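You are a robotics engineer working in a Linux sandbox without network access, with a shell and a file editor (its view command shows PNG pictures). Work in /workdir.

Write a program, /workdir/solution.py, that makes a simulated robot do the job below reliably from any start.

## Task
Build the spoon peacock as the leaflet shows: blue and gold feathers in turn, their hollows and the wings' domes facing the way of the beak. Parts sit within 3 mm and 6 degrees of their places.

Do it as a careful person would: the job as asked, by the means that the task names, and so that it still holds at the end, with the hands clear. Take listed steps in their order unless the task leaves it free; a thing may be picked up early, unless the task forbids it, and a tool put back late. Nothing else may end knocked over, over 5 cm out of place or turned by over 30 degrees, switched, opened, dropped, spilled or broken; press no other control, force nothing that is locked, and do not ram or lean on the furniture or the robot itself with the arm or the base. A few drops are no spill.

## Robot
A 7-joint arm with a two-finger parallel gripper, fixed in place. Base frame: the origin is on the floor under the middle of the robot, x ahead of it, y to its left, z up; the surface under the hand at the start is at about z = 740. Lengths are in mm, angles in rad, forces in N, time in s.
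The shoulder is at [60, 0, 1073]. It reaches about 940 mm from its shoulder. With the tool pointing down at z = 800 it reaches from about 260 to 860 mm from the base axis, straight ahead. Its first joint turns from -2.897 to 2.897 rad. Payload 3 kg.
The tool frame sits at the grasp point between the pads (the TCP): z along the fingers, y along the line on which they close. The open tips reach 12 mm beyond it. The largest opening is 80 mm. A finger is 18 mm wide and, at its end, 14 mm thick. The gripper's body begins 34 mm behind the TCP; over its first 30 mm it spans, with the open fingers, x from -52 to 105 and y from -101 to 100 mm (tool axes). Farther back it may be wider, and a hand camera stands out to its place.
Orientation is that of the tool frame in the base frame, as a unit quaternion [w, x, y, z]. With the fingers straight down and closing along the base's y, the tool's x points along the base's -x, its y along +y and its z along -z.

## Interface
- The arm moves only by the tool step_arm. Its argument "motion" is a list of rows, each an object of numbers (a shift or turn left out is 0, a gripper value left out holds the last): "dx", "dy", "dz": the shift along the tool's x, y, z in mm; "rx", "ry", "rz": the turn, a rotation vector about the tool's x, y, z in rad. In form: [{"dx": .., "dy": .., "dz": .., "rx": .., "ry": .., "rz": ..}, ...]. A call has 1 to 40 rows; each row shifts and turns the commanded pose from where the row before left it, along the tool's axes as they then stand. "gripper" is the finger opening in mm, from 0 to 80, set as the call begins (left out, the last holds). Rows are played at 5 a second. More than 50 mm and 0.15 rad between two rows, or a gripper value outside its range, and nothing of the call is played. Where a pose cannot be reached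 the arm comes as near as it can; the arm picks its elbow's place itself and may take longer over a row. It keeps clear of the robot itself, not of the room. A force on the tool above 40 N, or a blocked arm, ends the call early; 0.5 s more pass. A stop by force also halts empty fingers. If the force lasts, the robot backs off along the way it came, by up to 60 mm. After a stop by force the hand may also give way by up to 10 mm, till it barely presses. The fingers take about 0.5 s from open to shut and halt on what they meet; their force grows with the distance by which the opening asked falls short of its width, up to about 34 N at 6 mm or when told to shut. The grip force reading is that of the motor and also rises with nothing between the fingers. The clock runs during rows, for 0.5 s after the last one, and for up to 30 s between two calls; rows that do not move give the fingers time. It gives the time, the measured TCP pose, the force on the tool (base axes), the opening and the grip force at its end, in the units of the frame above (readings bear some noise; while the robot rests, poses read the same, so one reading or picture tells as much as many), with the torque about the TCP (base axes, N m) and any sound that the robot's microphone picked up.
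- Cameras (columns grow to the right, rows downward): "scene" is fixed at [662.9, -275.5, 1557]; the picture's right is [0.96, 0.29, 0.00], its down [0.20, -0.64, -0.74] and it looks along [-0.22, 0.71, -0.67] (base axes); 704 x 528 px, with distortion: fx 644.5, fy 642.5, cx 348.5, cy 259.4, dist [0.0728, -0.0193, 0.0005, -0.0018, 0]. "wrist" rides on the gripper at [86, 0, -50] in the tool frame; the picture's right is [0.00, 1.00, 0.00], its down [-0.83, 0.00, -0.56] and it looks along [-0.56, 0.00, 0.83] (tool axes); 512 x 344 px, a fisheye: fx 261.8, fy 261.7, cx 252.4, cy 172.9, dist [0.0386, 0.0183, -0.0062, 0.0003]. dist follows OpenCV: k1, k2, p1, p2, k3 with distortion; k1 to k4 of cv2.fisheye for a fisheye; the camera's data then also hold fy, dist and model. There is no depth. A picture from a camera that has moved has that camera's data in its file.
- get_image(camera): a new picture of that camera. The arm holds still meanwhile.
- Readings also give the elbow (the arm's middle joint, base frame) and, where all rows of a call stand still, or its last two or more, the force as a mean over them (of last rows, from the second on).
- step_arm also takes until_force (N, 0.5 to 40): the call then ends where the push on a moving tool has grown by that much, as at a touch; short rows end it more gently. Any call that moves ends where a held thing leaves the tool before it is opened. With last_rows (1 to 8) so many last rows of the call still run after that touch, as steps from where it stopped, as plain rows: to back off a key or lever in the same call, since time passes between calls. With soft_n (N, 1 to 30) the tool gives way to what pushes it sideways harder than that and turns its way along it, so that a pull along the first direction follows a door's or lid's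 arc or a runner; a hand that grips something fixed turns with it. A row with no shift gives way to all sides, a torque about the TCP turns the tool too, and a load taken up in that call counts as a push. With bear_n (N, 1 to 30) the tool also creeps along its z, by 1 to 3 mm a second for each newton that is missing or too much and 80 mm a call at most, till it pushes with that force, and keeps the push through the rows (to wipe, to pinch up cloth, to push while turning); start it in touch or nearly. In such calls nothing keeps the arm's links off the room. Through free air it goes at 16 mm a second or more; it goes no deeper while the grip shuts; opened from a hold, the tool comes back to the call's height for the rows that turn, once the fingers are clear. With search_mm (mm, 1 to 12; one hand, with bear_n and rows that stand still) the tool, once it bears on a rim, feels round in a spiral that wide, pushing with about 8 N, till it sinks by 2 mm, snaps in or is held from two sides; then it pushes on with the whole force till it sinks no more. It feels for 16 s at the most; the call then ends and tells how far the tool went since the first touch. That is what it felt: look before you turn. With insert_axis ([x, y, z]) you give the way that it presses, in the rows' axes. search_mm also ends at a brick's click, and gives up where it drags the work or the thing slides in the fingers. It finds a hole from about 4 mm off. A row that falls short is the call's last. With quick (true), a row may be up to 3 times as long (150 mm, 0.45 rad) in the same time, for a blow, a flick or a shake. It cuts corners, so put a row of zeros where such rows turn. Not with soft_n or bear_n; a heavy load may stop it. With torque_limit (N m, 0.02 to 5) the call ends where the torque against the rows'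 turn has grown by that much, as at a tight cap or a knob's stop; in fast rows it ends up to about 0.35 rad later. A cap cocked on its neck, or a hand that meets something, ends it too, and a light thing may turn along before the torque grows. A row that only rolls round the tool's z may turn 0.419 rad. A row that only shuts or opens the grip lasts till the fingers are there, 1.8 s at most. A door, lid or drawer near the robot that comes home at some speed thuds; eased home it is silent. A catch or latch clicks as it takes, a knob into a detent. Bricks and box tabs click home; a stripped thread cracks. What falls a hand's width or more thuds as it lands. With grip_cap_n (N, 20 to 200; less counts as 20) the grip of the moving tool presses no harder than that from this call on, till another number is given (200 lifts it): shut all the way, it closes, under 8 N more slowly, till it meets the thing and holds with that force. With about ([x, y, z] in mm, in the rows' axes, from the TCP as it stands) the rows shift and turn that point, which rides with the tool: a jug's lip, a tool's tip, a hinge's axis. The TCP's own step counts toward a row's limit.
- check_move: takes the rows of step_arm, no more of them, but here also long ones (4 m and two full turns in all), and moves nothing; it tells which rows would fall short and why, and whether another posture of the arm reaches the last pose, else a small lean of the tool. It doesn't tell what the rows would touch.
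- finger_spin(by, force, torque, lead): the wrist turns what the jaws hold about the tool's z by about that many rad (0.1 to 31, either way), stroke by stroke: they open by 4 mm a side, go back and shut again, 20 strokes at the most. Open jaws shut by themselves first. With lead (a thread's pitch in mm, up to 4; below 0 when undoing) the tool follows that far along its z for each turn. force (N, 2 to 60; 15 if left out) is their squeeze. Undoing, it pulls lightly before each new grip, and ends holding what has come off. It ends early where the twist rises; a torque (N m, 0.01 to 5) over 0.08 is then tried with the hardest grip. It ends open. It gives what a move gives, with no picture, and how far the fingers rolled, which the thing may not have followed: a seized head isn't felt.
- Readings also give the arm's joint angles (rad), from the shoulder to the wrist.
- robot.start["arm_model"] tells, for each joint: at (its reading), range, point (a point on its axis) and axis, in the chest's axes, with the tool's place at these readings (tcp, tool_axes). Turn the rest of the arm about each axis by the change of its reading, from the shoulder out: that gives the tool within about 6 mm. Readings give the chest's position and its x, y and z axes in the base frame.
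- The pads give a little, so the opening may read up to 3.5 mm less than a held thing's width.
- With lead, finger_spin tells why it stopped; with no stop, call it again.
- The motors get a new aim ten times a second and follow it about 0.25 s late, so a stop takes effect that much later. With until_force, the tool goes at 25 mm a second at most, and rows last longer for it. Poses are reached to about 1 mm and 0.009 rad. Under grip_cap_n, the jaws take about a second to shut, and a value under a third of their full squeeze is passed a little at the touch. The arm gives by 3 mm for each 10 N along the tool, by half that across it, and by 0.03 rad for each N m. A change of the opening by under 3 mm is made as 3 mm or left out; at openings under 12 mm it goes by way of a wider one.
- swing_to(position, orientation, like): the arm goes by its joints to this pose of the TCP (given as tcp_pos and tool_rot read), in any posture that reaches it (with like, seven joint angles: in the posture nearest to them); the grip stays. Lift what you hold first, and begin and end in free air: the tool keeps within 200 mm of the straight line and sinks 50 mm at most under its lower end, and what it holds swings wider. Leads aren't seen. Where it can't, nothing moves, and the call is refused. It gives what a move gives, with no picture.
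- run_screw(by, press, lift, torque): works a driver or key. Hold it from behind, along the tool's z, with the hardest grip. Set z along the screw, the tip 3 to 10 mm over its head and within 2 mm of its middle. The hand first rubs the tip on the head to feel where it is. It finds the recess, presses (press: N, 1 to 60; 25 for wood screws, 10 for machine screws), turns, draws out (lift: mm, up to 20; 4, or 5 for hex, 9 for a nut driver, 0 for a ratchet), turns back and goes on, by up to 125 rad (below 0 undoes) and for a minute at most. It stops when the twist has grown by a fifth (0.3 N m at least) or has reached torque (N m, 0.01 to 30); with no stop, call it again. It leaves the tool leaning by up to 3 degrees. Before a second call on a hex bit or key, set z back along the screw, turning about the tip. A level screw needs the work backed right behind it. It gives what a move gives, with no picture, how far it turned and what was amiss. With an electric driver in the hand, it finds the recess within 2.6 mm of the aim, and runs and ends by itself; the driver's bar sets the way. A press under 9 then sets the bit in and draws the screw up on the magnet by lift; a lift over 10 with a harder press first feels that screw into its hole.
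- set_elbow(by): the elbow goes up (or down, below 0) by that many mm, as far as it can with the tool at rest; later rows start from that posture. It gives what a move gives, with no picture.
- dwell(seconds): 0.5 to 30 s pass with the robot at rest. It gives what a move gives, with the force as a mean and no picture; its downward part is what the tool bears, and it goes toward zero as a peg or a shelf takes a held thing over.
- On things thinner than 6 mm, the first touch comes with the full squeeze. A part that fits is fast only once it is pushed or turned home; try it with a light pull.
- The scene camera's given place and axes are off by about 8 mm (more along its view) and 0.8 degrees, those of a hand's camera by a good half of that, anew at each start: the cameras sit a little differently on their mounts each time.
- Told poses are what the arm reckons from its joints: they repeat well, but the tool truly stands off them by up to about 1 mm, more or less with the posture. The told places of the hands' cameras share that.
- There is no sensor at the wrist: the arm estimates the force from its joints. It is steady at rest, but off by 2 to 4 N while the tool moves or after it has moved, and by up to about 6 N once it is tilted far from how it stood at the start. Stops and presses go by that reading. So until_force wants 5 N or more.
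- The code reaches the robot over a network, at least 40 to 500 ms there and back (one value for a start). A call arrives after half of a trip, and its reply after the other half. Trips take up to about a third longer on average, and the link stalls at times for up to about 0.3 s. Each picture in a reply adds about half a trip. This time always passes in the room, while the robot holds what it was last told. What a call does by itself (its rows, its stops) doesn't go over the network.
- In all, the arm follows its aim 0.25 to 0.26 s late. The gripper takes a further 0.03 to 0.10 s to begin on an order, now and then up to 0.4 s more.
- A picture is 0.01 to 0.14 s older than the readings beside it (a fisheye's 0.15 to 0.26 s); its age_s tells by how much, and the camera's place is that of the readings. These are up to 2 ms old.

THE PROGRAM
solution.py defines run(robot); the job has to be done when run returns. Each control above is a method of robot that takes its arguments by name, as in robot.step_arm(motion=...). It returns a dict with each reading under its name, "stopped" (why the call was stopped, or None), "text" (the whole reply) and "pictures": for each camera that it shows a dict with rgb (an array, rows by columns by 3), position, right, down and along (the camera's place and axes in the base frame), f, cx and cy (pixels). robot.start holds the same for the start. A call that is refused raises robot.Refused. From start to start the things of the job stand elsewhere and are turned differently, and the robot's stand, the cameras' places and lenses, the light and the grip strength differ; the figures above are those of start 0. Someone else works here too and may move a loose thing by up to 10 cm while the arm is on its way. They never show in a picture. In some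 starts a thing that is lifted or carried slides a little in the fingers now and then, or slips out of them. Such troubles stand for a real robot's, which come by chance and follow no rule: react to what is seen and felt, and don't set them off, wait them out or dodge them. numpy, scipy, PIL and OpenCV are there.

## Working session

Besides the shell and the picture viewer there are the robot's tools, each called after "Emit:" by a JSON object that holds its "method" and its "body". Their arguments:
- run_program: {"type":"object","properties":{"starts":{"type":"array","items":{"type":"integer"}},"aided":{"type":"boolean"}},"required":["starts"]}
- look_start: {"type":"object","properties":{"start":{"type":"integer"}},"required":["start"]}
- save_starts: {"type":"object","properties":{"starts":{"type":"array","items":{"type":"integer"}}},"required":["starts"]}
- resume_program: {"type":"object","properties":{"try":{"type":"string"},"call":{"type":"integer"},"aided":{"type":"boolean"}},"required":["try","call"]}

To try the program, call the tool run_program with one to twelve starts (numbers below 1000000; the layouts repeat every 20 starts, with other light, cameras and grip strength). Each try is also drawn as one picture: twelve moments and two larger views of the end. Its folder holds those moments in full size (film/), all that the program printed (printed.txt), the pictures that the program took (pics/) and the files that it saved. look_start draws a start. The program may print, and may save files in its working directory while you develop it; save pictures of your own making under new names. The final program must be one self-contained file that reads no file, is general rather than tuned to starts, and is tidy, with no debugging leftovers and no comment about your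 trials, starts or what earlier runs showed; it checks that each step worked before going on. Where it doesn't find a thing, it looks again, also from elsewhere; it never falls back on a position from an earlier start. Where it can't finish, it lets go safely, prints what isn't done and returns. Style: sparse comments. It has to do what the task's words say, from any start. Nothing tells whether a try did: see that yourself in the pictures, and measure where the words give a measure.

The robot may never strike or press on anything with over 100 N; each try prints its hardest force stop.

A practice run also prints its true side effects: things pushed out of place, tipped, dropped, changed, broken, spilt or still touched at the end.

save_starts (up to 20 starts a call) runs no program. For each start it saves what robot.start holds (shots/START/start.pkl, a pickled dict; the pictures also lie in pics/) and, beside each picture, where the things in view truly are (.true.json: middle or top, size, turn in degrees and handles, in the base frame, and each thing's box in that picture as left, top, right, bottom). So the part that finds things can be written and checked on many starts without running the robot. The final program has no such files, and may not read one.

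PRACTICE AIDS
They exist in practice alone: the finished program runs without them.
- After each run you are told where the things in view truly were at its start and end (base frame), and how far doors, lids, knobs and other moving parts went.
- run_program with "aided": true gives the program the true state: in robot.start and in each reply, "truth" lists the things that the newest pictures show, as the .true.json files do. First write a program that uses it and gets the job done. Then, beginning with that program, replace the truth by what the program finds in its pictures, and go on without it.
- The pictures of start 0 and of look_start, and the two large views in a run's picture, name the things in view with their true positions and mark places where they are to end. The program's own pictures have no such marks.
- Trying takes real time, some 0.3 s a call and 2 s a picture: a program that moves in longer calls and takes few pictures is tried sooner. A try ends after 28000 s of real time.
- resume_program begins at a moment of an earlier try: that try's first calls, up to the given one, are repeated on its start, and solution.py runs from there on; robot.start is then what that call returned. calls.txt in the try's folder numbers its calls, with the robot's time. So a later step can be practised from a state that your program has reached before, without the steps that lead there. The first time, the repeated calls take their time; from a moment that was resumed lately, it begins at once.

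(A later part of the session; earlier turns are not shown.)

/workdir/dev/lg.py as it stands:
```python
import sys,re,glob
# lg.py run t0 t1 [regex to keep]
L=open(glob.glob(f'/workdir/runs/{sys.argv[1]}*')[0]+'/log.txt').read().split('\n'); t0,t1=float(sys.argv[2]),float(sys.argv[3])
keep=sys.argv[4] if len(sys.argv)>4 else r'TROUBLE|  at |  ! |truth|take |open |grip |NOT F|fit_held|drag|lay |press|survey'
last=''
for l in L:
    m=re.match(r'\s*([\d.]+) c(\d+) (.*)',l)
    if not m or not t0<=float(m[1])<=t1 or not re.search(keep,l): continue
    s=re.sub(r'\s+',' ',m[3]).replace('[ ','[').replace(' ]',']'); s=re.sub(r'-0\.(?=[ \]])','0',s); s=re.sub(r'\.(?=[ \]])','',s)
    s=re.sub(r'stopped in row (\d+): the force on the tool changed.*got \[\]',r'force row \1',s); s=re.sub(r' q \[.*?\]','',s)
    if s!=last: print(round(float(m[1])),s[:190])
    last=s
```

Emit:
{"method": "run_program", "body": {"starts": [41,42,43,46,47,49,52,53,54,55,56,57], "aided": true}}

```text
start 41: the program ran to its end; ended at 421 s after 210 calls; force stops 0; side effects: none; picture: runs/028_start41/film.png
truly, at the start (base frame, mm): peacock plinth middle [571.0, -95.0, 780.0], turned 28.0 degrees; tail fan middle [598.0, -374.0, 803.0], turned -88.0 degrees; blue feather middle [498.0, 217.0, 812.0], turned -60.0 degrees; gold feather middle [441.0, 155.0, 812.0], turned -60.0 degrees; blue feather middle [523.0, 174.0, 812.0], turned -60.0 degrees; gold feather middle [466.0, 112.0, 812.0], turned -60.0 degrees; blue feather middle [548.0, 131.0, 812.0], turned -60.0 degrees; gold feather middle [492.0, 69.0, 812.0], turned -60.0 degrees; blue feather middle [573.0, 87.0, 812.0], turned -60.0 degrees; leg tube middle [533.0, -351.0, 777.0], turned -88.0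 degrees; leg tube middle [534.0, -401.0, 777.0], turned -88.0 degrees; peacock body middle [575.0, -264.0, 795.0], turned -88.0 degrees; wing middle [449.0, -258.0, 785.0], turned -88.0 degrees; wing middle [451.0, -313.0, 785.0], turned -88.0 degrees; peacock neck middle [361.0, -124.0, 747.0], turned 123.0 degrees; crest middle [457.0, -363.0, 769.0], turned -88.0 degrees
truly, at the end (base frame, mm): peacock plinth middle [543.0, -84.0, 780.0], turned -75.0 degrees; tail fan middle [570.0, -123.0, 809.0], turned -78.0 degrees; blue feather middle [498.0, 217.0, 812.0], turned -60.0 degrees; gold feather middle [441.0, 155.0, 812.0], turned -60.0 degrees; blue feather middle [523.0, 174.0, 812.0], turned -60.0 degrees; gold feather middle [466.0, 112.0, 812.0], turned -60.0 degrees; blue feather middle [548.0, 131.0, 812.0], turned -60.0 degrees; gold feather middle [492.0, 69.0, 812.0], turned -60.0 degrees; blue feather middle [573.0, 87.0, 812.0], turned -60.0 degrees; leg tube middle [532.0, -351.0, 777.0], turned -88.0 degrees; leg tube middle [534.0, -401.0, 777.0], turned -88.0 degrees; peacock body middle [575.0, -264.0, 795.0], turned -88.0 degrees; wing middle [449.0, -258.0, 785.0], turned -88.0 degrees; wing middle [451.0, -313.0, 785.0], turned -88.0 degrees; peacock neck middle [361.0, -124.0, 747.0], turned 123.0 degrees; crest middle [458.0, -363.0, 769.0], turned -88.0 degrees
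the plinth is not where it was
the fan slipped out of the fingers
the fan was not found
Not in place: fan, gold feather, gold feather, gold feather, blue feather, blue feather, blue feather, blue feather, tube, tube, body, wing, wing, neck, crest
seated 0 real 534 pictures 93

start 42: the program ran to its end; ended at 1041 s after 487 calls; force stops 1, the hardest at 40 N; side effects: none; picture: runs/028_start42/film.png
truly, at the start (base frame, mm): peacock plinth middle [586.0, 64.0, 780.0], turned -98.0 degrees; tail fan middle [568.0, -289.0, 803.0], turned -104.0 degrees; blue feather middle [661.0, 331.0, 812.0], turned -105.0 degrees; gold feather middle [577.0, 327.0, 812.0], turned -105.0 degrees; blue feather middle [648.0, 283.0, 812.0], turned -105.0 degrees; gold feather middle [564.0, 279.0, 812.0], turned -105.0 degrees; blue feather middle [636.0, 235.0, 812.0], turned -105.0 degrees; gold feather middle [552.0, 231.0, 812.0], turned -105.0 degrees; blue feather middle [623.0, 186.0, 812.0], turned -105.0 degrees; leg tube middle [511.0, -248.0, 777.0], turned -104.0 degrees; leg tube middle [499.0, -297.0, 777.0], turned -104.0 degrees; peacock body middle [576.0, -177.0, 795.0], turned -104.0 degrees; wing middle [457.0, -136.0, 785.0], turned -104.0 degrees; wing middle [443.0, -190.0, 785.0], turned -104.0 degrees; peacock neck middle [353.0, 14.0, 747.0], turned -83.0 degrees; crest middle [435.0, -239.0, 769.0], turned -104.0 degrees
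truly, at the end (base frame, mm): peacock plinth middle [587.0, 43.0, 780.0], turned -62.0 degrees; tail fan middle [621.0, 61.0, 821.0], turned -62.0 degrees; blue feather middle [584.0, 138.0, 865.0], turned -62.0 degrees; gold feather middle [594.0, 118.0, 888.0], turned -62.0 degrees; blue feather middle [663.0, -12.0, 865.0], turned -62.0 degrees; gold feather middle [653.0, 7.0, 888.0], turned -62.0 degrees; blue feather middle [608.0, 94.0, 904.0], turned -62.0 degrees; gold feather middle [625.0, 63.0, 910.0], turned -62.0 degrees; blue feather middle [640.0, 32.0, 904.0], turned -62.0 degrees; leg tube middle [493.0, -155.0, 766.0], turned -94.0 degrees; leg tube middle [498.0, -297.0, 777.0], turned -104.0 degrees; peacock body middle [576.0, -177.0, 795.0], turned -105.0 degrees; wing middle [457.0, -136.0, 785.0], turned -104.0 degrees; wing middle [443.0, -189.0, 785.0], turned -104.0 degrees; peacock neck middle [353.0, 14.0, 747.0], turned -83.0 degrees; crest middle [436.0, -239.0, 769.0], turned -104.0 degrees
the blue feather slipped out of the fingers
the blue feather seems to have slid in the fingers
no clear way was found
the tube slipped out of the fingers
the tube lies out of the hand's reach
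Not in place: tube, tube, body, wing, wing, neck, crest
seated 8 real 1081 pictures 176

start 43: the program ran to its end; ended at 4783 s after 2009 calls; force stops 1, the hardest at 40 N; side effects: peacock wing on the floor; picture: runs/028_start43/film.png
truly, at the start (base frame, mm): peacock plinth middle [539.0, 323.0, 780.0], turned 156.0 degrees; tail fan middle [776.0, 90.0, 803.0], turned -48.0 degrees; blue feather middle [416.0, 631.0, 812.0], turned -72.0 degrees; gold feather middle [348.0, 582.0, 812.0], turned -72.0 degrees; blue feather middle [431.0, 583.0, 812.0], turned -72.0 degrees; gold feather middle [363.0, 535.0, 812.0], turned -72.0 degrees; blue feather middle [447.0, 535.0, 812.0], turned -72.0 degrees; gold feather middle [378.0, 487.0, 812.0], turned -72.0 degrees; blue feather middle [462.0, 488.0, 812.0], turned -72.0 degrees; leg tube middle [711.0, 64.0, 777.0], turned -48.0 degrees; leg tube middle [744.0, 27.0, 777.0], turned -48.0 degrees; peacock body middle [687.0, 158.0, 795.0], turned -48.0 degrees; wing middle [587.0, 81.0, 785.0], turned -48.0 degrees; wing middle [624.0, 40.0, 785.0], turned -48.0 degrees; peacock neck middle [699.0, 308.0, 747.0], turned 174.0 degrees; crest middle [662.0, 6.0, 769.0], turned -48.0 degrees
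truly, at the end (base frame, mm): peacock plinth middle [564.0, 294.0, 780.0], turned -57.0 degrees; tail fan middle [596.0, 314.0, 821.0], turned -55.0 degrees; blue feather middle [547.0, 383.0, 866.0], turned -56.0 degrees; gold feather middle [560.0, 365.0, 889.0], turned -55.0 degrees; blue feather middle [646.0, 246.0, 864.0], turned -54.0 degrees; gold feather middle [636.0, 265.0, 888.0], turned -55.0 degrees; blue feather middle [576.0, 342.0, 904.0], turned -55.0 degrees; gold feather middle [595.0, 314.0, 910.0], turned -55.0 degrees; blue feather middle [620.0, 288.0, 904.0], turned -55.0 degrees; leg tube middle [544.0, 295.0, 785.0], turned -59.0 degrees; leg tube middle [557.0, 275.0, 785.0], turned -56.0 degrees; peacock body middle [550.0, 285.0, 837.0], turned -57.0 degrees; wing middle [175.0, 364.0, 745.0], turned -132.0 degrees; wing middle [284.0, -278.0, 4.0], turned -165.0 degrees; peacock neck middle [518.0, 264.0, 904.0], turned -57.0 degrees; crest middle [520.0, 265.0, 969.0], turned -57.0 degrees
the blue feather slipped out of the fingers
the fingers did not get hold of the blue feather
the blue feather did not go in
the wing slipped out of the fingers
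the wing was not found
gave up wing
gave up wing
the neck slipped out of the fingers
gave up wing
gave up wing
gave up wing
gave up wing
gave up wing
gave up wing
gave up wing
gave up wing
gave up wing
gave up wing
gave up wing
gave up wing
gave up wing
gave up wing
gave up wing
gave up wing
gave up wing
gave up wing
The peacock is built.
seated 15 real 3886 pictures 818

start 46: the program ran to its end; ended at 5064 s after 2097 calls; force stops 3, the hardest at 80 N; side effects: peacock wing on the floor; picture: runs/028_start46/film.png
truly, at the start (base frame, mm): peacock plinth middle [507.0, 480.0, 780.0], turned 86.0 degrees; tail fan middle [728.0, 308.0, 803.0], turned -22.0 degrees; blue feather middle [195.0, 538.0, 812.0], turned -39.0 degrees; gold feather middle [164.0, 460.0, 812.0], turned -39.0 degrees; blue feather middle [234.0, 506.0, 812.0], turned -39.0 degrees; gold feather middle [203.0, 428.0, 812.0], turned -39.0 degrees; blue feather middle [273.0, 475.0, 812.0], turned -39.0 degrees; gold feather middle [242.0, 397.0, 812.0], turned -39.0 degrees; blue feather middle [312.0, 443.0, 812.0], turned -39.0 degrees; leg tube middle [680.0, 257.0, 777.0], turned -22.0 degrees; leg tube middle [727.0, 239.0, 777.0], turned -22.0 degrees; peacock body middle [618.0, 330.0, 795.0], turned -22.0 degrees; wing middle [562.0, 218.0, 785.0], turned -22.0 degrees; wing middle [614.0, 197.0, 785.0], turned -22.0 degrees; peacock neck middle [388.0, 144.0, 747.0], turned 47.0 degrees; crest middle [662.0, 183.0, 769.0], turned -22.0 degrees
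truly, at the end (base frame, mm): peacock plinth middle [512.0, 479.0, 780.0], turned -54.0 degrees; tail fan middle [543.0, 502.0, 821.0], turned -54.0 degrees; blue feather middle [495.0, 572.0, 865.0], turned -54.0 degrees; gold feather middle [507.0, 554.0, 888.0], turned -54.0 degrees; blue feather middle [437.0, 384.0, 744.0], turned -11.0 degrees; gold feather middle [581.0, 452.0, 889.0], turned -54.0 degrees; blue feather middle [522.0, 530.0, 904.0], turned -54.0 degrees; gold feather middle [547.0, 505.0, 910.0], turned -54.0 degrees; blue feather middle [565.0, 475.0, 904.0], turned -54.0 degrees; leg tube middle [492.0, 480.0, 785.0], turned -54.0 degrees; leg tube middle [506.0, 460.0, 785.0], turned -56.0 degrees; peacock body middle [498.0, 469.0, 837.0], turned -54.0 degrees; wing middle [475.0, 511.0, 880.0], turned -56.0 degrees; peacock neck middle [467.0, 449.0, 904.0], turned -54.0 degrees; crest middle [467.0, 453.0, 969.0], turned -54.0 degrees; feather block middle [227.0, 461.0, 750.0], turned -39.0 degrees
the gold feather slipped out of the fingers
the gold feather did not go in
the blue feather slipped out of the fingers
the blue feather is not where it was put
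the blue feather was not found
the fingers did not get hold of the blue feather
gave up blue feather
gave up wing
gave up blue feather
gave up blue feather
gave up blue feather
gave up blue feather
gave up blue feather
gave up blue feather
gave up blue feather
The peacock is built.
seated 15 real 4019 pictures 809

start 47: the program ran to its end; ended at 3236 s after 1418 calls; force stops 0; side effects: peacock feather on the floor; picture: runs/028_start47/film.png
truly, at the start (base frame, mm): peacock plinth middle [604.0, 356.0, 780.0], turned -69.0 degrees; tail fan middle [885.0, 270.0, 803.0], turned -28.0 degrees; blue feather middle [380.0, 667.0, 812.0], turned -36.0 degrees; gold feather middle [353.0, 588.0, 812.0], turned -36.0 degrees; blue feather middle [420.0, 638.0, 812.0], turned -36.0 degrees; gold feather middle [394.0, 559.0, 812.0], turned -36.0 degrees; blue feather middle [461.0, 609.0, 812.0], turned -36.0 degrees; gold feather middle [434.0, 529.0, 812.0], turned -36.0 degrees; blue feather middle [501.0, 580.0, 812.0], turned -36.0 degrees; leg tube middle [833.0, 225.0, 777.0], turned -28.0 degrees; leg tube middle [877.0, 201.0, 777.0], turned -28.0 degrees; peacock body middle [779.0, 304.0, 795.0], turned -28.0 degrees; wing middle [711.0, 198.0, 785.0], turned -28.0 degrees; wing middle [760.0, 172.0, 785.0], turned -28.0 degrees; peacock neck middle [594.0, 186.0, 747.0], turned -129.0 degrees; crest middle [806.0, 153.0, 769.0], turned -28.0 degrees
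truly, at the end (base frame, mm): peacock plinth middle [567.0, 317.0, 780.0], turned -56.0 degrees; tail fan middle [599.0, 338.0, 821.0], turned -56.0 degrees; blue feather middle [554.0, 409.0, 866.0], turned -55.0 degrees; gold feather middle [85.0, 345.0, 2.0], turned 160.0 degrees; blue feather middle [649.0, 269.0, 864.0], turned -56.0 degrees; gold feather middle [639.0, 289.0, 887.0], turned -56.0 degrees; blue feather middle [582.0, 368.0, 904.0], turned -56.0 degrees; gold feather middle [603.0, 342.0, 910.0], turned -55.0 degrees; blue feather middle [621.0, 310.0, 903.0], turned -56.0 degrees; leg tube middle [547.0, 318.0, 785.0], turned -49.0 degrees; leg tube middle [561.0, 298.0, 785.0], turned -46.0 degrees; peacock body middle [553.0, 307.0, 837.0], turned -56.0 degrees; wing middle [531.0, 350.0, 880.0], turned -58.0 degrees; wing middle [585.0, 271.0, 880.0], turned -53.0 degrees; peacock neck middle [522.0, 286.0, 904.0], turned -56.0 degrees; crest middle [527.0, 290.0, 969.0], turned -56.0 degrees
the gold feather seems to have slid in the fingers
the gold feather slipped out of the fingers
the gold feather was not found
gave up gold feather
the blue feather seems to have slid in the fingers
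the neck slipped out of the fingers
the gold feather has left its seat
gave up gold feather
gave up gold feather
gave up gold feather
gave up gold feather
gave up gold feather
gave up gold feather
gave up gold feather
gave up gold feather
gave up gold feather
gave up gold feather
gave up gold feather
gave up gold feather
gave up gold feather
gave up gold feather
gave up gold feather
gave up gold feather
The peacock is built.
seated 15 real 2885 pictures 573

start 49: the program ran to its end; ended at 1886 s after 977 calls; force stops 0; side effects: none; picture: runs/028_start49/film.png
truly, at the start (base frame, mm): peacock plinth middle [625.0, 107.0, 780.0], turned -109.0 degrees; tail fan middle [562.0, -430.0, 803.0], turned -98.0 degrees; blue feather middle [402.0, 163.0, 812.0], turned -53.0 degrees; gold feather middle [353.0, 95.0, 812.0], turned -53.0 degrees; blue feather middle [432.0, 123.0, 812.0], turned -53.0 degrees; gold feather middle [383.0, 55.0, 812.0], turned -53.0 degrees; blue feather middle [462.0, 83.0, 812.0], turned -53.0 degrees; gold feather middle [413.0, 15.0, 812.0], turned -53.0 degrees; blue feather middle [492.0, 43.0, 812.0], turned -53.0 degrees; leg tube middle [501.0, -396.0, 777.0], turned -98.0 degrees; leg tube middle [494.0, -446.0, 777.0], turned -98.0 degrees; peacock body middle [557.0, -318.0, 795.0], turned -98.0 degrees; wing middle [434.0, -291.0, 785.0], turned -98.0 degrees; wing middle [426.0, -346.0, 785.0], turned -98.0 degrees; peacock neck middle [339.0, -436.0, 747.0], turned -145.0 degrees; crest middle [424.0, -396.0, 769.0], turned -98.0 degrees
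truly, at the end (base frame, mm): peacock plinth middle [626.0, 107.0, 780.0], turned -109.0 degrees; tail fan middle [662.0, 95.0, 821.0], turned -108.0 degrees; blue feather middle [638.0, 14.0, 866.0], turned -108.0 degrees; gold feather middle [645.0, 35.0, 889.0], turned -108.0 degrees; blue feather middle [692.0, 175.0, 864.0], turned -108.0 degrees; gold feather middle [685.0, 154.0, 888.0], turned -108.0 degrees; blue feather middle [654.0, 62.0, 904.0], turned -108.0 degrees; gold feather middle [667.0, 98.0, 910.0], turned -105.0 degrees; blue feather middle [677.0, 128.0, 904.0], turned -108.0 degrees; leg tube middle [615.0, 123.0, 785.0], turned 64.0 degrees; leg tube middle [607.0, 101.0, 785.0], turned -109.0 degrees; peacock body middle [610.0, 112.0, 837.0], turned -109.0 degrees; wing middle [631.0, 156.0, 880.0], turned -111.0 degrees; wing middle [600.0, 65.0, 880.0], turned -106.0 degrees; peacock neck middle [574.0, 125.0, 904.0], turned -109.0 degrees; crest middle [577.0, 124.0, 969.0], turned 71.0 degrees
the gold feather slipped out of the fingers
the arm was stopped on its way
the fingers did not get hold of the gold feather
the plinth is not where it was
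the blue feather slipped out of the fingers
the blue feather did not go in
The peacock is built.
seated 15 real 1992 pictures 338

start 52: the program ran to its end; ended at 1106 s after 538 calls; force stops 0; side effects: none; picture: runs/028_start52/film.png
truly, at the start (base frame, mm): peacock plinth middle [415.0, -124.0, 780.0], turned -59.0 degrees; tail fan middle [528.0, -427.0, 803.0], turned -80.0 degrees; blue feather middle [596.0, 206.0, 812.0], turned -96.0 degrees; gold feather middle [514.0, 189.0, 812.0], turned -96.0 degrees; blue feather middle [591.0, 156.0, 812.0], turned -96.0 degrees; gold feather middle [509.0, 140.0, 812.0], turned -96.0 degrees; blue feather middle [586.0, 106.0, 812.0], turned -96.0 degrees; gold feather middle [504.0, 90.0, 812.0], turned -96.0 degrees; blue feather middle [580.0, 56.0, 812.0], turned -96.0 degrees; leg tube middle [459.0, -413.0, 777.0], turned -80.0 degrees; leg tube middle [468.0, -463.0, 777.0], turned -80.0 degrees; peacock body middle [489.0, -322.0, 795.0], turned -80.0 degrees; wing middle [364.0, -334.0, 785.0], turned -80.0 degrees; wing middle [373.0, -388.0, 785.0], turned -80.0 degrees; peacock neck middle [547.0, -187.0, 747.0], turned 44.0 degrees; crest middle [387.0, -437.0, 769.0], turned -80.0 degrees
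truly, at the end (base frame, mm): peacock plinth middle [475.0, -64.0, 780.0], turned -122.0 degrees; tail fan middle [508.0, -85.0, 821.0], turned -122.0 degrees; blue feather middle [554.0, -14.0, 865.0], turned -122.0 degrees; gold feather middle [543.0, -32.0, 888.0], turned -122.0 degrees; blue feather middle [597.0, -102.0, 742.0], turned 158.0 degrees; gold feather middle [476.0, -139.0, 888.0], turned -122.0 degrees; blue feather middle [529.0, -57.0, 904.0], turned -122.0 degrees; gold feather middle [511.0, -87.0, 910.0], turned -122.0 degrees; blue feather middle [491.0, -116.0, 904.0], turned -122.0 degrees; leg tube middle [468.0, -46.0, 785.0], turned 162.0 degrees; leg tube middle [455.0, -66.0, 785.0], turned -122.0 degrees; peacock body middle [538.0, -152.0, 775.0], turned -108.0 degrees; wing middle [363.0, -334.0, 785.0], turned -80.0 degrees; wing middle [373.0, -388.0, 785.0], turned -80.0 degrees; peacock neck middle [575.0, -206.0, 747.0], turned 30.0 degrees; crest middle [387.0, -436.0, 769.0], turned -80.0 degrees
the blue feather slipped out of the fingers
the blue feather lies out of the hand's reach
there is no room for the peacock
gave up blue feather
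the tube slipped out of the fingers
the body slipped out of the fingers
the body was not found
Not in place: body, wing, wing, neck, crest
seated 10 real 1432 pictures 197

start 53: the program ran to its end; ended at 358 s after 168 calls; force stops 0; side effects: none; picture: runs/028_start53/film.png
truly, at the start (base frame, mm): peacock plinth middle [417.0, 340.0, 780.0], turned -91.0 degrees; tail fan middle [731.0, 221.0, 803.0], turned -49.0 degrees; blue feather middle [342.0, 688.0, 812.0], turned -61.0 degrees; gold feather middle [285.0, 627.0, 812.0], turned -61.0 degrees; blue feather middle [367.0, 644.0, 812.0], turned -61.0 degrees; gold feather middle [309.0, 583.0, 812.0], turned -61.0 degrees; blue feather middle [391.0, 601.0, 812.0], turned -61.0 degrees; gold feather middle [334.0, 540.0, 812.0], turned -61.0 degrees; blue feather middle [416.0, 557.0, 812.0], turned -61.0 degrees; leg tube middle [666.0, 196.0, 777.0], turned -49.0 degrees; leg tube middle [699.0, 159.0, 777.0], turned -49.0 degrees; peacock body middle [643.0, 290.0, 795.0], turned -49.0 degrees; wing middle [543.0, 214.0, 785.0], turned -49.0 degrees; wing middle [579.0, 173.0, 785.0], turned -49.0 degrees; peacock neck middle [482.0, 79.0, 747.0], turned 5.0 degrees; crest middle [616.0, 139.0, 769.0], turned -49.0 degrees
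truly, at the end (base frame, mm): peacock plinth middle [398.0, 381.0, 780.0], turned -54.0 degrees; tail fan middle [690.0, 209.0, 801.0], turned -49.0 degrees; blue feather middle [342.0, 688.0, 812.0], turned -61.0 degrees; gold feather middle [285.0, 627.0, 812.0], turned -61.0 degrees; blue feather middle [367.0, 644.0, 812.0], turned -61.0 degrees; gold feather middle [309.0, 583.0, 812.0], turned -61.0 degrees; blue feather middle [391.0, 601.0, 812.0], turned -61.0 degrees; gold feather middle [334.0, 540.0, 812.0], turned -61.0 degrees; blue feather middle [416.0, 557.0, 812.0], turned -61.0 degrees; leg tube middle [666.0, 196.0, 777.0], turned -49.0 degrees; leg tube middle [699.0, 159.0, 777.0], turned -49.0 degrees; peacock body middle [643.0, 290.0, 795.0], turned -49.0 degrees; wing middle [542.0, 214.0, 785.0], turned -49.0 degrees; wing middle [579.0, 173.0, 785.0], turned -49.0 degrees; peacock neck middle [482.0, 79.0, 747.0], turned 5.0 degrees; crest middle [616.0, 139.0, 769.0], turned -49.0 degrees
the fan slipped out of the fingers
the fan was not found
Not in place: fan, gold feather, gold feather, gold feather, blue feather, blue feather, blue feather, blue feather, tube, tube, body, wing, wing, neck, crest
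seated 0 real 423 pictures 72

start 54: the program ran to its end; ended at 1728 s after 685 calls; force stops 0; side effects: none; picture: runs/028_start54/film.png
truly, at the start (base frame, mm): peacock plinth middle [407.0, 440.0, 780.0], turned 133.0 degrees; tail fan middle [730.0, 368.0, 803.0], turned -39.0 degrees; blue feather middle [231.0, 716.0, 812.0], turned -36.0 degrees; gold feather middle [205.0, 637.0, 812.0], turned -36.0 degrees; blue feather middle [272.0, 687.0, 812.0], turned -36.0 degrees; gold feather middle [245.0, 608.0, 812.0], turned -36.0 degrees; blue feather middle [312.0, 658.0, 812.0], turned -36.0 degrees; gold feather middle [285.0, 578.0, 812.0], turned -36.0 degrees; blue feather middle [353.0, 628.0, 812.0], turned -36.0 degrees; leg tube middle [670.0, 333.0, 777.0], turned -39.0 degrees; leg tube middle [709.0, 302.0, 777.0], turned -39.0 degrees; peacock body middle [632.0, 422.0, 795.0], turned -39.0 degrees; wing middle [546.0, 330.0, 785.0], turned -39.0 degrees; wing middle [589.0, 296.0, 785.0], turned -39.0 degrees; peacock neck middle [614.0, 134.0, 747.0], turned 110.0 degrees; crest middle [630.0, 268.0, 769.0], turned -39.0 degrees
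truly, at the end (base frame, mm): peacock plinth middle [367.0, 442.0, 780.0], turned -31.0 degrees; tail fan middle [387.0, 475.0, 821.0], turned -31.0 degrees; blue feather middle [231.0, 716.0, 812.0], turned -36.0 degrees; gold feather middle [333.0, 511.0, 887.0], turned -31.0 degrees; blue feather middle [272.0, 687.0, 812.0], turned -36.0 degrees; gold feather middle [442.0, 447.0, 890.0], turned -32.0 degrees; blue feather middle [312.0, 658.0, 812.0], turned -36.0 degrees; gold feather middle [384.0, 482.0, 910.0], turned -31.0 degrees; blue feather middle [469.0, 336.0, 742.0], turned -41.0 degrees; leg tube middle [670.0, 333.0, 777.0], turned -39.0 degrees; leg tube middle [709.0, 302.0, 777.0], turned -39.0 degrees; peacock body middle [632.0, 422.0, 795.0], turned -39.0 degrees; wing middle [546.0, 330.0, 785.0], turned -39.0 degrees; wing middle [589.0, 296.0, 785.0], turned -39.0 degrees; peacock neck middle [614.0, 134.0, 747.0], turned 110.0 degrees; crest middle [631.0, 268.0, 769.0], turned -39.0 degrees
the blue feather slipped out of the fingers
Not in place: blue feather, blue feather, blue feather, blue feather, tube, tube, body, wing, wing, neck, crest
seated 4 real 1686 pictures 207

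start 55: the program ran to its end; ended at 3108 s after 1373 calls; force stops 0; side effects: none; picture: runs/028_start55/film.png
truly, at the start (base frame, mm): peacock plinth middle [507.0, 300.0, 780.0], turned -90.0 degrees; tail fan middle [845.0, 178.0, 803.0], turned -39.0 degrees; blue feather middle [340.0, 553.0, 812.0], turned -75.0 degrees; gold feather middle [269.0, 509.0, 812.0], turned -75.0 degrees; blue feather middle [353.0, 505.0, 812.0], turned -75.0 degrees; gold feather middle [282.0, 461.0, 812.0], turned -75.0 degrees; blue feather middle [365.0, 457.0, 812.0], turned -75.0 degrees; gold feather middle [294.0, 412.0, 812.0], turned -75.0 degrees; blue feather middle [378.0, 408.0, 812.0], turned -75.0 degrees; leg tube middle [785.0, 143.0, 777.0], turned -39.0 degrees; leg tube middle [824.0, 111.0, 777.0], turned -39.0 degrees; peacock body middle [747.0, 231.0, 795.0], turned -39.0 degrees; wing middle [661.0, 140.0, 785.0], turned -39.0 degrees; wing middle [703.0, 106.0, 785.0], turned -39.0 degrees; peacock neck middle [591.0, 306.0, 747.0], turned 6.0 degrees; crest middle [745.0, 78.0, 769.0], turned -39.0 degrees
truly, at the end (base frame, mm): peacock plinth middle [509.0, 341.0, 780.0], turned -80.0 degrees; tail fan middle [546.0, 348.0, 821.0], turned -80.0 degrees; blue feather middle [534.0, 431.0, 865.0], turned -81.0 degrees; gold feather middle [538.0, 410.0, 888.0], turned -80.0 degrees; blue feather middle [562.0, 265.0, 865.0], turned -80.0 degrees; gold feather middle [383.0, 430.0, 765.0], turned -165.0 degrees; blue feather middle [543.0, 383.0, 904.0], turned -80.0 degrees; gold feather middle [551.0, 348.0, 910.0], turned -80.0 degrees; blue feather middle [554.0, 313.0, 904.0], turned -80.0 degrees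; leg tube middle [492.0, 350.0, 785.0], turned 101.0 degrees; leg tube middle [495.0, 326.0, 785.0], turned 132.0 degrees; peacock body middle [614.0, 246.0, 764.0], turned -138.0 degrees; wing middle [662.0, 139.0, 785.0], turned -39.0 degrees; wing middle [703.0, 105.0, 785.0], turned -39.0 degrees; peacock neck middle [543.0, 248.0, 757.0], turned 54.0 degrees; crest middle [745.0, 78.0, 769.0], turned -39.0 degrees
the neck slipped out of the fingers
the gold feather slipped out of the fingers
the arm was stopped on its way
the fingers did not get hold of the gold feather
the gold feather was not found
gave up gold feather
the gold feather did not go in
Not in place: body, wing, wing, neck, crest
seated 10 real 2751 pictures 503

start 56: the program ran to its end; ended at 1374 s after 655 calls; force stops 0; side effects: none; picture: runs/028_start56/film.png
truly, at the start (base frame, mm): peacock plinth middle [582.0, 441.0, 780.0], turned -163.0 degrees; tail fan middle [831.0, 283.0, 803.0], turned -39.0 degrees; blue feather middle [348.0, 727.0, 812.0], turned -23.0 degrees; gold feather middle [339.0, 644.0, 812.0], turned -23.0 degrees; blue feather middle [394.0, 707.0, 812.0], turned -23.0 degrees; gold feather middle [385.0, 624.0, 812.0], turned -23.0 degrees; blue feather middle [440.0, 687.0, 812.0], turned -23.0 degrees; gold feather middle [431.0, 604.0, 812.0], turned -23.0 degrees; blue feather middle [486.0, 668.0, 812.0], turned -23.0 degrees; leg tube middle [771.0, 248.0, 777.0], turned -39.0 degrees; leg tube middle [810.0, 216.0, 777.0], turned -39.0 degrees; peacock body middle [733.0, 336.0, 795.0], turned -39.0 degrees; wing middle [646.0, 245.0, 785.0], turned -39.0 degrees; wing middle [689.0, 210.0, 785.0], turned -39.0 degrees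; peacock neck middle [556.0, 226.0, 747.0], turned 40.0 degrees; crest middle [731.0, 182.0, 769.0], turned -39.0 degrees
truly, at the end (base frame, mm): peacock plinth middle [523.0, 441.0, 780.0], turned -25.0 degrees; tail fan middle [539.0, 476.0, 821.0], turned -25.0 degrees; blue feather middle [464.0, 515.0, 865.0], turned -25.0 degrees; gold feather middle [484.0, 506.0, 888.0], turned -25.0 degrees; blue feather middle [617.0, 443.0, 865.0], turned -26.0 degrees; gold feather middle [748.0, 374.0, 764.0], turned -68.0 degrees; blue feather middle [509.0, 493.0, 904.0], turned -25.0 degrees; gold feather middle [542.0, 481.0, 910.0], turned -25.0 degrees; blue feather middle [572.0, 464.0, 904.0], turned -26.0 degrees; leg tube middle [505.0, 432.0, 785.0], turned -23.0 degrees; leg tube middle [527.0, 422.0, 785.0], turned -23.0 degrees; peacock body middle [637.0, 376.0, 764.0], turned 120.0 degrees; wing middle [646.0, 244.0, 785.0], turned -39.0 degrees; wing middle [689.0, 210.0, 785.0], turned -39.0 degrees; peacock neck middle [556.0, 226.0, 747.0], turned 40.0 degrees; crest middle [731.0, 182.0, 769.0], turned -39.0 degrees
the gold feather slipped out of the fingers
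the gold feather was not found
gave up gold feather
the blue feather slipped out of the fingers
the tube did not go in
the body slipped out of the fingers
the body was not found
Not in place: body, wing, wing, neck, crest
seated 10 real 1469 pictures 246

start 57: the program ran to its end; ended at 3708 s after 1915 calls; force stops 3, the hardest at 94 N; side effects: peacock block tipped; peacock base on the floor; peacock feather on the floor; peacock feather on the floor; peacock feather on the floor; peacock feather on the floor; picture: runs/028_start57/film.png
truly, at the start (base frame, mm): peacock plinth middle [578.0, 380.0, 780.0], turned 128.0 degrees; tail fan middle [789.0, 152.0, 803.0], turned -53.0 degrees; blue feather middle [330.0, 596.0, 812.0], turned -54.0 degrees; gold feather middle [280.0, 528.0, 812.0], turned -54.0 degrees; blue feather middle [359.0, 556.0, 812.0], turned -54.0 degrees; gold feather middle [310.0, 488.0, 812.0], turned -54.0 degrees; blue feather middle [389.0, 515.0, 812.0], turned -54.0 degrees; gold feather middle [339.0, 448.0, 812.0], turned -54.0 degrees; blue feather middle [419.0, 475.0, 812.0], turned -54.0 degrees; leg tube middle [722.0, 132.0, 777.0], turned -53.0 degrees; leg tube middle [753.0, 93.0, 777.0], turned -53.0 degrees; peacock body middle [706.0, 227.0, 795.0], turned -53.0 degrees; wing middle [601.0, 159.0, 785.0], turned -53.0 degrees; wing middle [634.0, 115.0, 785.0], turned -53.0 degrees; peacock neck middle [785.0, 331.0, 747.0], turned -70.0 degrees; crest middle [668.0, 78.0, 769.0], turned -53.0 degrees
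truly, at the end (base frame, mm): blue feather middle [1263.0, -242.0, 2.0], turned -41.0 degrees; leg tube middle [943.0, -458.0, 6.0], turned -9.0 degrees; peacock body middle [557.0, -330.0, 23.0], turned 145.0 degrees; wing middle [440.0, 401.0, 764.0], turned 45.0 degrees; crest middle [1074.0, -516.0, 2.0], turned 6.0 degrees; feather block middle [409.0, 502.0, 750.0], turned -51.0 degrees
the neck slipped out of the fingers
there is no place to lay the neck aside
the gold feather seems to have slid in the fingers
the gold feather slipped out of the fingers
the fingers did not get hold of the gold feather
the gold feather did not go in
gave up wing
Trace ^^
    return umr_minimum(a, axis, None, out, keepdims, initial, where)
ValueError: zero-size array to reduction operation minimum which has no identity

seated 13 real 3490 pictures 711
```

```bash
cd /workdir; for s in 41 42 43 46 47 49 52 53 54 55 56 57; do echo "== $s"; grep -E "DROP|TROUBLE|GIVE UP" runs/028_start$s/log.txt | sed -E 's/\s+/ /g; s/\[.(advance|attempt|take_stock|look_over|set_plinth|park|unload).*//; s/TROUBLE //' | awk '{t=$1; $1="";$2=""; if($0!=p){printf "%s%s;", int(t), $0}; p=$0}' | sed -E 's/Slipped the [a-z ]* slipped out of the fingers/SLIP/g; s/the fingers did not get hold of the/nohold/g; s/(Moved|Trouble|NoWay) //g; s/the //g' | cut -c1-900; echo; done
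```

```text
== 41
82  plinth is not where it was;183  DROP fan [ 571.2 -125.8 925.9] rel [ 47.5 16.3 186.5];185  SLIP;

== 42
355  DROP blue feather [ 619.9 186.5 1021.9] rel [-111.2 96.3 282.5];358  SLIP;440  blue feather seems to have slid in fingers;511  DROP blue feather [ 559.3 -101.3 1020.3] rel [114. -93.7 280.7];514  SLIP;614  no clear way was found;866  DROP tube [ 534.6 -175.4 896.4] rel [ 167.8 -149.8 157.8];869  SLIP;895  tube lies out of hand's reach;

== 43
380  DROP blue feather [430.8 457.5 935.8] rel [-172.7 -0.5 196.4];382  SLIP;544  DROP blue feather [459.2 434.6 853.5] rel [-181.2 9.9 114.7];546  SLIP;598  nohold blue feather;782  blue feather did not go in;929  DROP blue feather [417.8 503.2 936.1] rel [-268.8 11.3 197.8];932  SLIP;1362  DROP wing [625.3 83.2 896.2] rel [193. -61.3 158.2];1365  SLIP;1509  GIVE UP wing;1585  DROP wing [ 531.4 190.1 1069.4] rel [ 51.9 -77.1 330.5];1588  SLIP;1739  GIVE UP wing;1881  DROP neck [347.5 538.5 926.1] rel [-338.8 -25.5 187.1];1884  SLIP;2114  wing has left its seat;2266  there is no room for peacock;2336  wing lies out of hand's reach;2360  GIVE UP wing;2400  wing has left its seat;2489  there is no room for peacock;2489  GIVE UP wing;2529  wing has left its seat;2642  GIVE UP wing;2656  plinth is not where it was;2721  wing has left its seat;2811  GIVE UP wing;2848  wing has left its seat;2

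== 46
325  SLIP;378  DROP gold feather [253.4 502.9 988.8] rel [-166.2 -195.1 248.9];381  SLIP;557  gold feather did not go in;775  SLIP;839  DROP blue feather [328.6 525.2 795. ] rel [-140.3 -121.4 55.4];842  SLIP;1068  blue feather is not where it was put;1233  DROP blue feather [407.4 458.1 997. ] rel [-39.7 -96.4 256.6];1236  SLIP;1535  nohold blue feather;1943  blue feather seems to have slid in fingers;1945  SLIP;2246  nohold blue feather;2437  SLIP;2437  GIVE UP blue feather;2664  DROP wing [609.9 256.8 868.9] rel [237. -50.5 129.9];2667  SLIP;2819  wing did not go in;2849  SLIP;2883  wing is not where it was;2988  nohold wing;3447  wing is not where it was;3634  nohold wing;4034  wing is not where it was;4034  GIVE UP wing;4306  blue feather has left its seat;4363  GIVE UP blue feather;4435  blue feather has left its seat;4493  GIVE UP blue feather;4566  blue feather has left its seat;

== 47
355  gold feather seems to have slid in fingers;358  DROP gold feather [603. 538.4 970.2] rel [-179.3 91.1 230.3];361  SLIP;674  GIVE UP gold feather;849  blue feather seems to have slid in fingers;1275  SLIP;1420  gold feather has left its seat;1487  gold feather lies out of hand's reach;1515  GIVE UP gold feather;1553  gold feather has left its seat;1629  gold feather lies out of hand's reach;1629  GIVE UP gold feather;1664  gold feather has left its seat;1772  GIVE UP gold feather;1802  gold feather has left its seat;1857  GIVE UP gold feather;1919  gold feather has left its seat;1993  GIVE UP gold feather;2027  gold feather has left its seat;2092  gold feather lies out of hand's reach;2092  GIVE UP gold feather;2128  gold feather has left its seat;2202  gold feather lies out of hand's reach;2202  GIVE UP gold feather;2237  gold feather has left its seat;2303  gold feather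 lies out of

== 49
175  SLIP;249  nohold gold feather;423  plinth is not where it was;948  DROP blue feather [456.6 182.3 954.1] rel [ -17.5 -184.6 213.8];950  SLIP;1020  blue feather did not go in;1165  tube did not go in;1171  SLIP;1580  neck did not go in;1637  DROP crest [ 556.6 -189.4 921.8] rel [302.9 30.4 182.4];1640  SLIP;1738  DROP crest [ 647.4 -193.9 939.2] rel [278. 118. 199.3];1741  SLIP;

== 52
478  DROP blue feather [ 549. 11.9 1108.3] rel [-102.5 23. 369.6];480  SLIP;507  blue feather lies out of hand's reach;507  there is no room for peacock;507  blue feather lies out of hand's reach;507  there is no room for peacock;507  blue feather lies out of hand's reach;507  there is no room for peacock;507  blue feather lies out of hand's reach;507  there is no room for peacock;507  blue feather lies out of hand's reach;507  there is no room for peacock;507  blue feather lies out of hand's reach;507  GIVE UP blue feather;604  DROP tube [ 419.2 -377.5 881.1] rel [295.4 118.8 141.8];607  SLIP;770  DROP body [ 518.4 -149. 1092.5] rel [ 48.5 83.5 352.9];773  SLIP;

== 53
139  DROP fan [692.6 209.4 910. ] rel [310.2 138.7 170.4];141  SLIP;

== 54
322  DROP blue feather [ 370.4 460.1 1097.8] rel [ -6.7 16.8 358.5];324  SLIP;

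== 55
143  SLIP;361  SLIP;436  nohold gold feather;567  DROP gold feather [463.1 405.8 979.9] rel [-104.4 11.3 240.4];570  SLIP;1058  GIVE UP gold feather;1135  DROP gold feather [260.6 499.3 927.9] rel [-226.8 -175.5 188.5];1137  SLIP;1321  gold feather did not go in;1476  gold feather seems to have slid in fingers;1515  gold feather did not go in;1682  SLIP;1952  DROP blue feather [359.4 556. 905.3] rel [-268.9 -69.1 165.8];1955  SLIP;2103  DROP tube [627. 113.5 960.7] rel [208.5 129.6 221. ];2106  SLIP;2221  DROP tube [ 556.3 167.4 1042. ] rel [145. 68.5 302.9];2224  SLIP;2263  tube lies out of hand's reach;2338  DROP tube [526.8 173.1 837.6] rel [168.3 -11.2 98.7];2341  SLIP;2450  DROP body [598. 174.8 985.1] rel [178.6 60.1 245.9];2452  SLIP;

== 56
239  DROP gold feather [ 542.5 408.8 1032.4] rel [ 31.1 -21. 292.9];242  SLIP;360  GIVE UP gold feather;626  DROP blue feather [650.7 387.5 960.3] rel [138. 7.3 220.6];629  SLIP;973  tube did not go in;1032  DROP body [590.9 326.8 938.9] rel [109.9 -72.4 200.4];1035  SLIP;

== 57
131  DROP neck [564.9 199.1 891. ] rel [ 127.1 -126.4 151.8];133  SLIP;155  there is no place to lay neck aside;226  gold feather seems to have slid in fingers;278  DROP gold feather [662.5 253.1 975.8] rel [149.2 -21.5 236.6];280  SLIP;323  nohold gold feather;782  DROP gold feather [500.6 252.7 858.1] rel [ 43. -141.4 118.7];784  SLIP;849  gold feather did not go in;853  SLIP;895  nohold gold feather;1153  SLIP;1733  DROP tube [692.3 85.7 871.4] rel [ 319. -116.4 132.5];1735  SLIP;1814  tube is not where it was;2068  SLIP;2246  body did not go in;2335  DROP wing [488.3 278.3 954.6] rel [ 39.6 -133.6 215.9];2338  SLIP;2426  nohold wing;2501  SLIP;2543  nohold wing;2661  plinth is not where it was;2903  nohold wing;3539  GIVE UP wing;
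```

```bash
cat /tmp/sd_a.txt /tmp/sd_b.txt | cut -c1-150 | grep -v "ok "; cat /tmp/sd_?.txt | wc -l; pgrep -f simdrop | wc -l
```

```text
0 fa BAD [140  96  16] RAKE
0 tu BAD [45 17 43] RAKE !the tube lies out of t@raking! RAKE !the tube lies out of t@raking! RAKE !the tube lies out of t@raking! RAKE !the tube lies
0 bo BAD [138  51  24] RAKE
2 fa BAD [75  3 30] RAKE
2 bo BAD [-25 115  24] RAKE
4 fa BAD [204 -38  17] RAKE
6 fa BAD [204  77  25] RAKE
6 cr BAD [110  41   2] !there is no room for t@plinth_plan! RAKE !the crest lies out of @raking! !there is no room for t@plinth_plan! RAKE !the crest 
8 fa BAD [-83  94   6] RAKE
8 bo BAD [185 -28  44] RAKE
8 cr BAD [114 -10   2] RAKE !the crest lies out of @raking! RAKE !the crest lies out of @raking! RAKE !the crest lies out of @raking! RAKE !the crest 
10 fa BAD [163  77   6] RAKE
10 bo BAD [76 84 27] RAKE
12 fa BAD [ 86 -37  19] RAKE pl RAKE
12 fe BAD [-26 113   4] RAKE !the blue feather lies @raking! RAKE !the blue feather lies @raking! RAKE !the blue feather lies @raking! RAKE !the blue 
12 bo BAD [189  -5  29] pl RAKE
12 ne BAD [59  5 35] RAKE !the neck lies out of t@raking! RAKE !the neck lies out of t@raking! RAKE !the neck lies out of t@raking! RAKE !the neck lie
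14 fa BAD [95  6 33] RAKE pl RAKE
14 bo BAD [88 87 29] !there is no room for t@plinth_plan! RAKE
14 wi BAD [ 47 -24  31] RAKE !the wing lies out of t@raking! RAKE !the wing lies out of t@raking! RAKE !the wing lies out of t@raking! RAKE !the wing 
16 fa BAD [117 103   6] pl RAKE
16 bo BAD [ 75 -26  52] RAKE
18 fa BAD [153 -68  26] RAKE
18 tu BAD [-9 97  6] RAKE !the tube lies out of t@raking! RAKE !the tube lies out of t@raking! RAKE !the tube lies out of t@raking! RAKE !the tube lie
1 fa BAD [85 46 25] RAKE
1 tu BAD [20 88 16] !there is no room for t@plinth_plan! RAKE !the tube lies out of t@raking! !there is no room for t@plinth_plan! RAKE !the tube lies
3 fa BAD [137  21   6] RAKE
3 bo BAD [ 43 -51  51] RAKE
5 fa BAD [78 63 25] RAKE
7 fa BAD [169 244  26] pl RAKE
7 bo BAD [136 -79  29] pl RAKE pl RAKE
9 fa BAD [  5 -91  18] RAKE
9 bo BAD [307 -22  24] RAKE
9 cr BAD [-43 -26  30] RAKE !the crest lies out of @raking! RAKE !the crest lies out of @raking! RAKE !the crest lies out of @raking! RAKE !the crest 
11 fa BAD [266 103  16] RAKE
11 bo BAD [ 62 -26  51] RAKE
13 fa BAD [143 159  14] RAKE
13 bo BAD [183 140  47] RAKE
15 fa BAD [58 59 31] RAKE
15 bo BAD [ 66 164  27] RAKE
17 fa BAD [110 182  19] pl RAKE
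17 bo BAD [134 121  27] RAKE !the body lies out of t@raking! RAKE !the body lies out of t@raking! RAKE !the body lies out of t@raking! RAKE !the body 
19 fa BAD [129  68  18] RAKE
19 bo BAD [ 97 -97  43] RAKE pl RAKE
140
0
```

```bash
cd /workdir && grep -n "  ! " runs/028_start57/log.txt runs/028_start46/log.txt runs/028_start42/log.txt runs/028_start43/log.txt | grep -v "out of reach'\]" | grep -E "40 N|over|thud|block" | sed -E 's/runs.028_start//; s/.log.txt//' | cut -c1-230 | head -40; python dev/lg.py 028_start57 2335 2560 'TROUBLE|lying|take|open|grip |  ! |rake|DROP' | cut -c1-200
```

```text
57:23: 131.2 c65    ! None ['heard: thud'] F [0.4, -1.0, 1.2] open 15.8
57:91: 278.1 c150    ! None ['heard: thud'] F [0.0, -1.2, 1.2] open 16.2
57:143: 502.4 c262    ! stopped in row 1: the force on the tool passed its limit at 40 N (the readings are from after the stop); the commanded pose is now the measured one [] F [-0.9, -0.8, 1.4] open 0.0
57:204: 782.4 c391    ! None ['heard: thud'] F [0.6, -2.8, 0.4] open 14.8
57:233: 849.1 c432    ! stopped in row 19: the held thing left the tool; the commanded pose is now the measured one ['heard: thud'] F [-3.5, -4.1, -1.6] open 0.0
57:553:1777.5 c945    ! stopped in row 27: the held thing left the tool; the commanded pose is now the measured one ['heard: thud'] F [-0.6, -0.7, 1.6] open 0.0
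57:730:2335.9 c1242    ! None ['heard: thud, thud'] F [-1.2, -1.2, 0.2] open 44.7
57:932:3460.9 c1797    ! None ['heard: thud, thud, thud'] F [1.0, -1.7, 0.5] open 49.3
57:940:3481.1 c1807    ! None ['heard: thud, thud, thud'] F [-0.7, -2.2, 0.5] open 49.3
57:951:3573.0 c1852    ! stopped in row 8: the force on the tool passed its limit at 40 N (the readings are from after the stop); the commanded pose is now the measured one [] F [2.3, -2.8, 1.9] open 49.3
57:953:3575.2 c1853    ! None ['out of reach, approached as far as the arm can: row 7 (row 7: the arm is stretched; short by 5.0 mm and 0.0 rad)', 'heard: thud, thud, thud, thud'] F [-0.1, -0.4, -0.1] open 49.3
46:88: 320.2 c151    ! stopped in row 17: the held thing left the tool; the commanded pose is now the measured one ['heard: thud'] F [-2.5, -2.8, 1.1] open 0.0
46:102: 378.8 c174    ! None ['heard: thud, thud'] F [-0.8, -4.8, 1.7] open 14.4
46:336:1233.3 c547    ! None ['heard: thud'] F [0.5, 0.7, 0.9] open 16.2
46:679:2839.6 c1209    ! stopped in row 36: the held thing left the tool; the commanded pose is now the measured one ['heard: thud'] F [2.4, -1.1, 2.1] open 0.0
46:682:2849.3 c1210    ! None ['heard: thud, thud'] F [0.8, 0.5, 3.6] open 0.0
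46:744:3245.2 c1365    ! stopped in row 1: the force on the tool passed its limit at 40 N (the readings are from after the stop); the commanded pose is now the measured one [] F [-1.3, -3.5, 1.6] open 26.6
42:31: 171.1 c78    ! stopped in row 13: the force on the tool passed its limit at 40 N (the readings are from after the stop); the commanded pose is now the measured one [] F [2.0, 0.5, 0.9] open 7.6
42:111: 355.6 c176    ! None ['heard: thud'] F [1.2, 0.5, 0.9] open 16.2
42:179: 511.7 c255    ! None ['heard: thud'] F [2.2, -1.5, -0.8] open 16.2
43:152: 538.8 c257    ! stopped in row 1: the force on the tool passed its limit at 40 N (the readings are from after the stop); the commanded pose is now the measured one [] F [-0.5, 0.0, -0.7] open 4.1
43:425:1363.9 c674    ! None ['heard: thud, thud, thud'] F [0.0, 0.5, -1.4] open 0.0
43:467:1585.7 c776    ! None ['heard: thud, thud, thud'] F [-0.1, -0.7, -0.8] open 44.5
2336 DROP wing [488.3 278.3 954.6] rel [39.6 -133.6 215.9]
2336  ! None ['heard: thud, thud'] F [-1.2, -1.2, 0.2] open 44.7
2338 TROUBLE Slipped the wing slipped out of the fingers ['advance', 'insert', 'travel2', 'travel2', 'travel', 'play2', 'grip', 'play2', 'play'] [480 298.2 955.2]
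2361  lying 431 [497.4 340.3 738.5] 0.81 [0 -1 0] truth [4.7 -86.7 6.2] off [0.1 -0.5 1.5] tilt 90 vs 90.2
2361  grip 11 to None [362 474.3 763.9 -86.4 -29.5 29.5]
2361 take wing 
2379  open 6.9 err [1.3 0 -0.9 0 -0.1 0] F [-1 -4.8 1.5]
2404  lying 436 [331.9 512.6 763] 1.07 [0 -1 0] truth [-230.9 -88.6 26.2] off [1.3 -0.5 0.6] tilt 90 vs 90.1
2404  grip 12 to body [-16.3 12.1 50.5 0 -45 0]
2404 take wing 
2423  open 27.3 not 36.57401935046517
2426 TROUBLE Moved the fingers did not get hold of the wing ['advance', 'pick2', 'pick', 'take2', 'take'] [311.1 536.3 801.7]
2464  lying 448 [331.6 511.9 762.5] 1.05 [0 -1 0] truth [-233.3 -78.5 25.2] off [1.4 -0.6 0.7] tilt 90 vs 90.3
2480  lying 451 [638.3 275.4 747.5] 0.82 [-1 -0.1 0] truth [126.3 -13.5 7.3] off [0.8 -0.5 -1.1] tilt 88 vs 87.5
2480  grip 16 to body [-16.3 12.1 50.5 0 -45 0]
2480 take wing 
2499  open 6.9 err [0.9 0 -1.3 0 0.3 0] F [1.4 -0.6 5.1]
2500  ! stopped in row 3: the held thing left the tool; the commanded pose is now the measured one [] F [-0.5, -0.8, 3.7] open 0.0
2502 TROUBLE Slipped the wing slipped out of the fingers ['advance', 'inspect', 'travel2', 'travel2', 'travel', 'play2', 'play'] [335.1 459.2 836.3]
2524  lying 459 [339.2 471.8 758.5] 1.01 [0 -1 0] truth [-196.3 -107.8 25.3] off [0.7 -0.5 1.2] tilt 90 vs 90.2
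2524  grip 9 to body [-16.3 12.1 50.5 0 -45 0]
2524 take wing 
2540  open 27.4 not 33.88039188478023
2543 TROUBLE Moved the fingers did not get hold of the wing ['advance', 'pick2', 'pick', 'take2', 'take'] [322.1 497 802.8]
```

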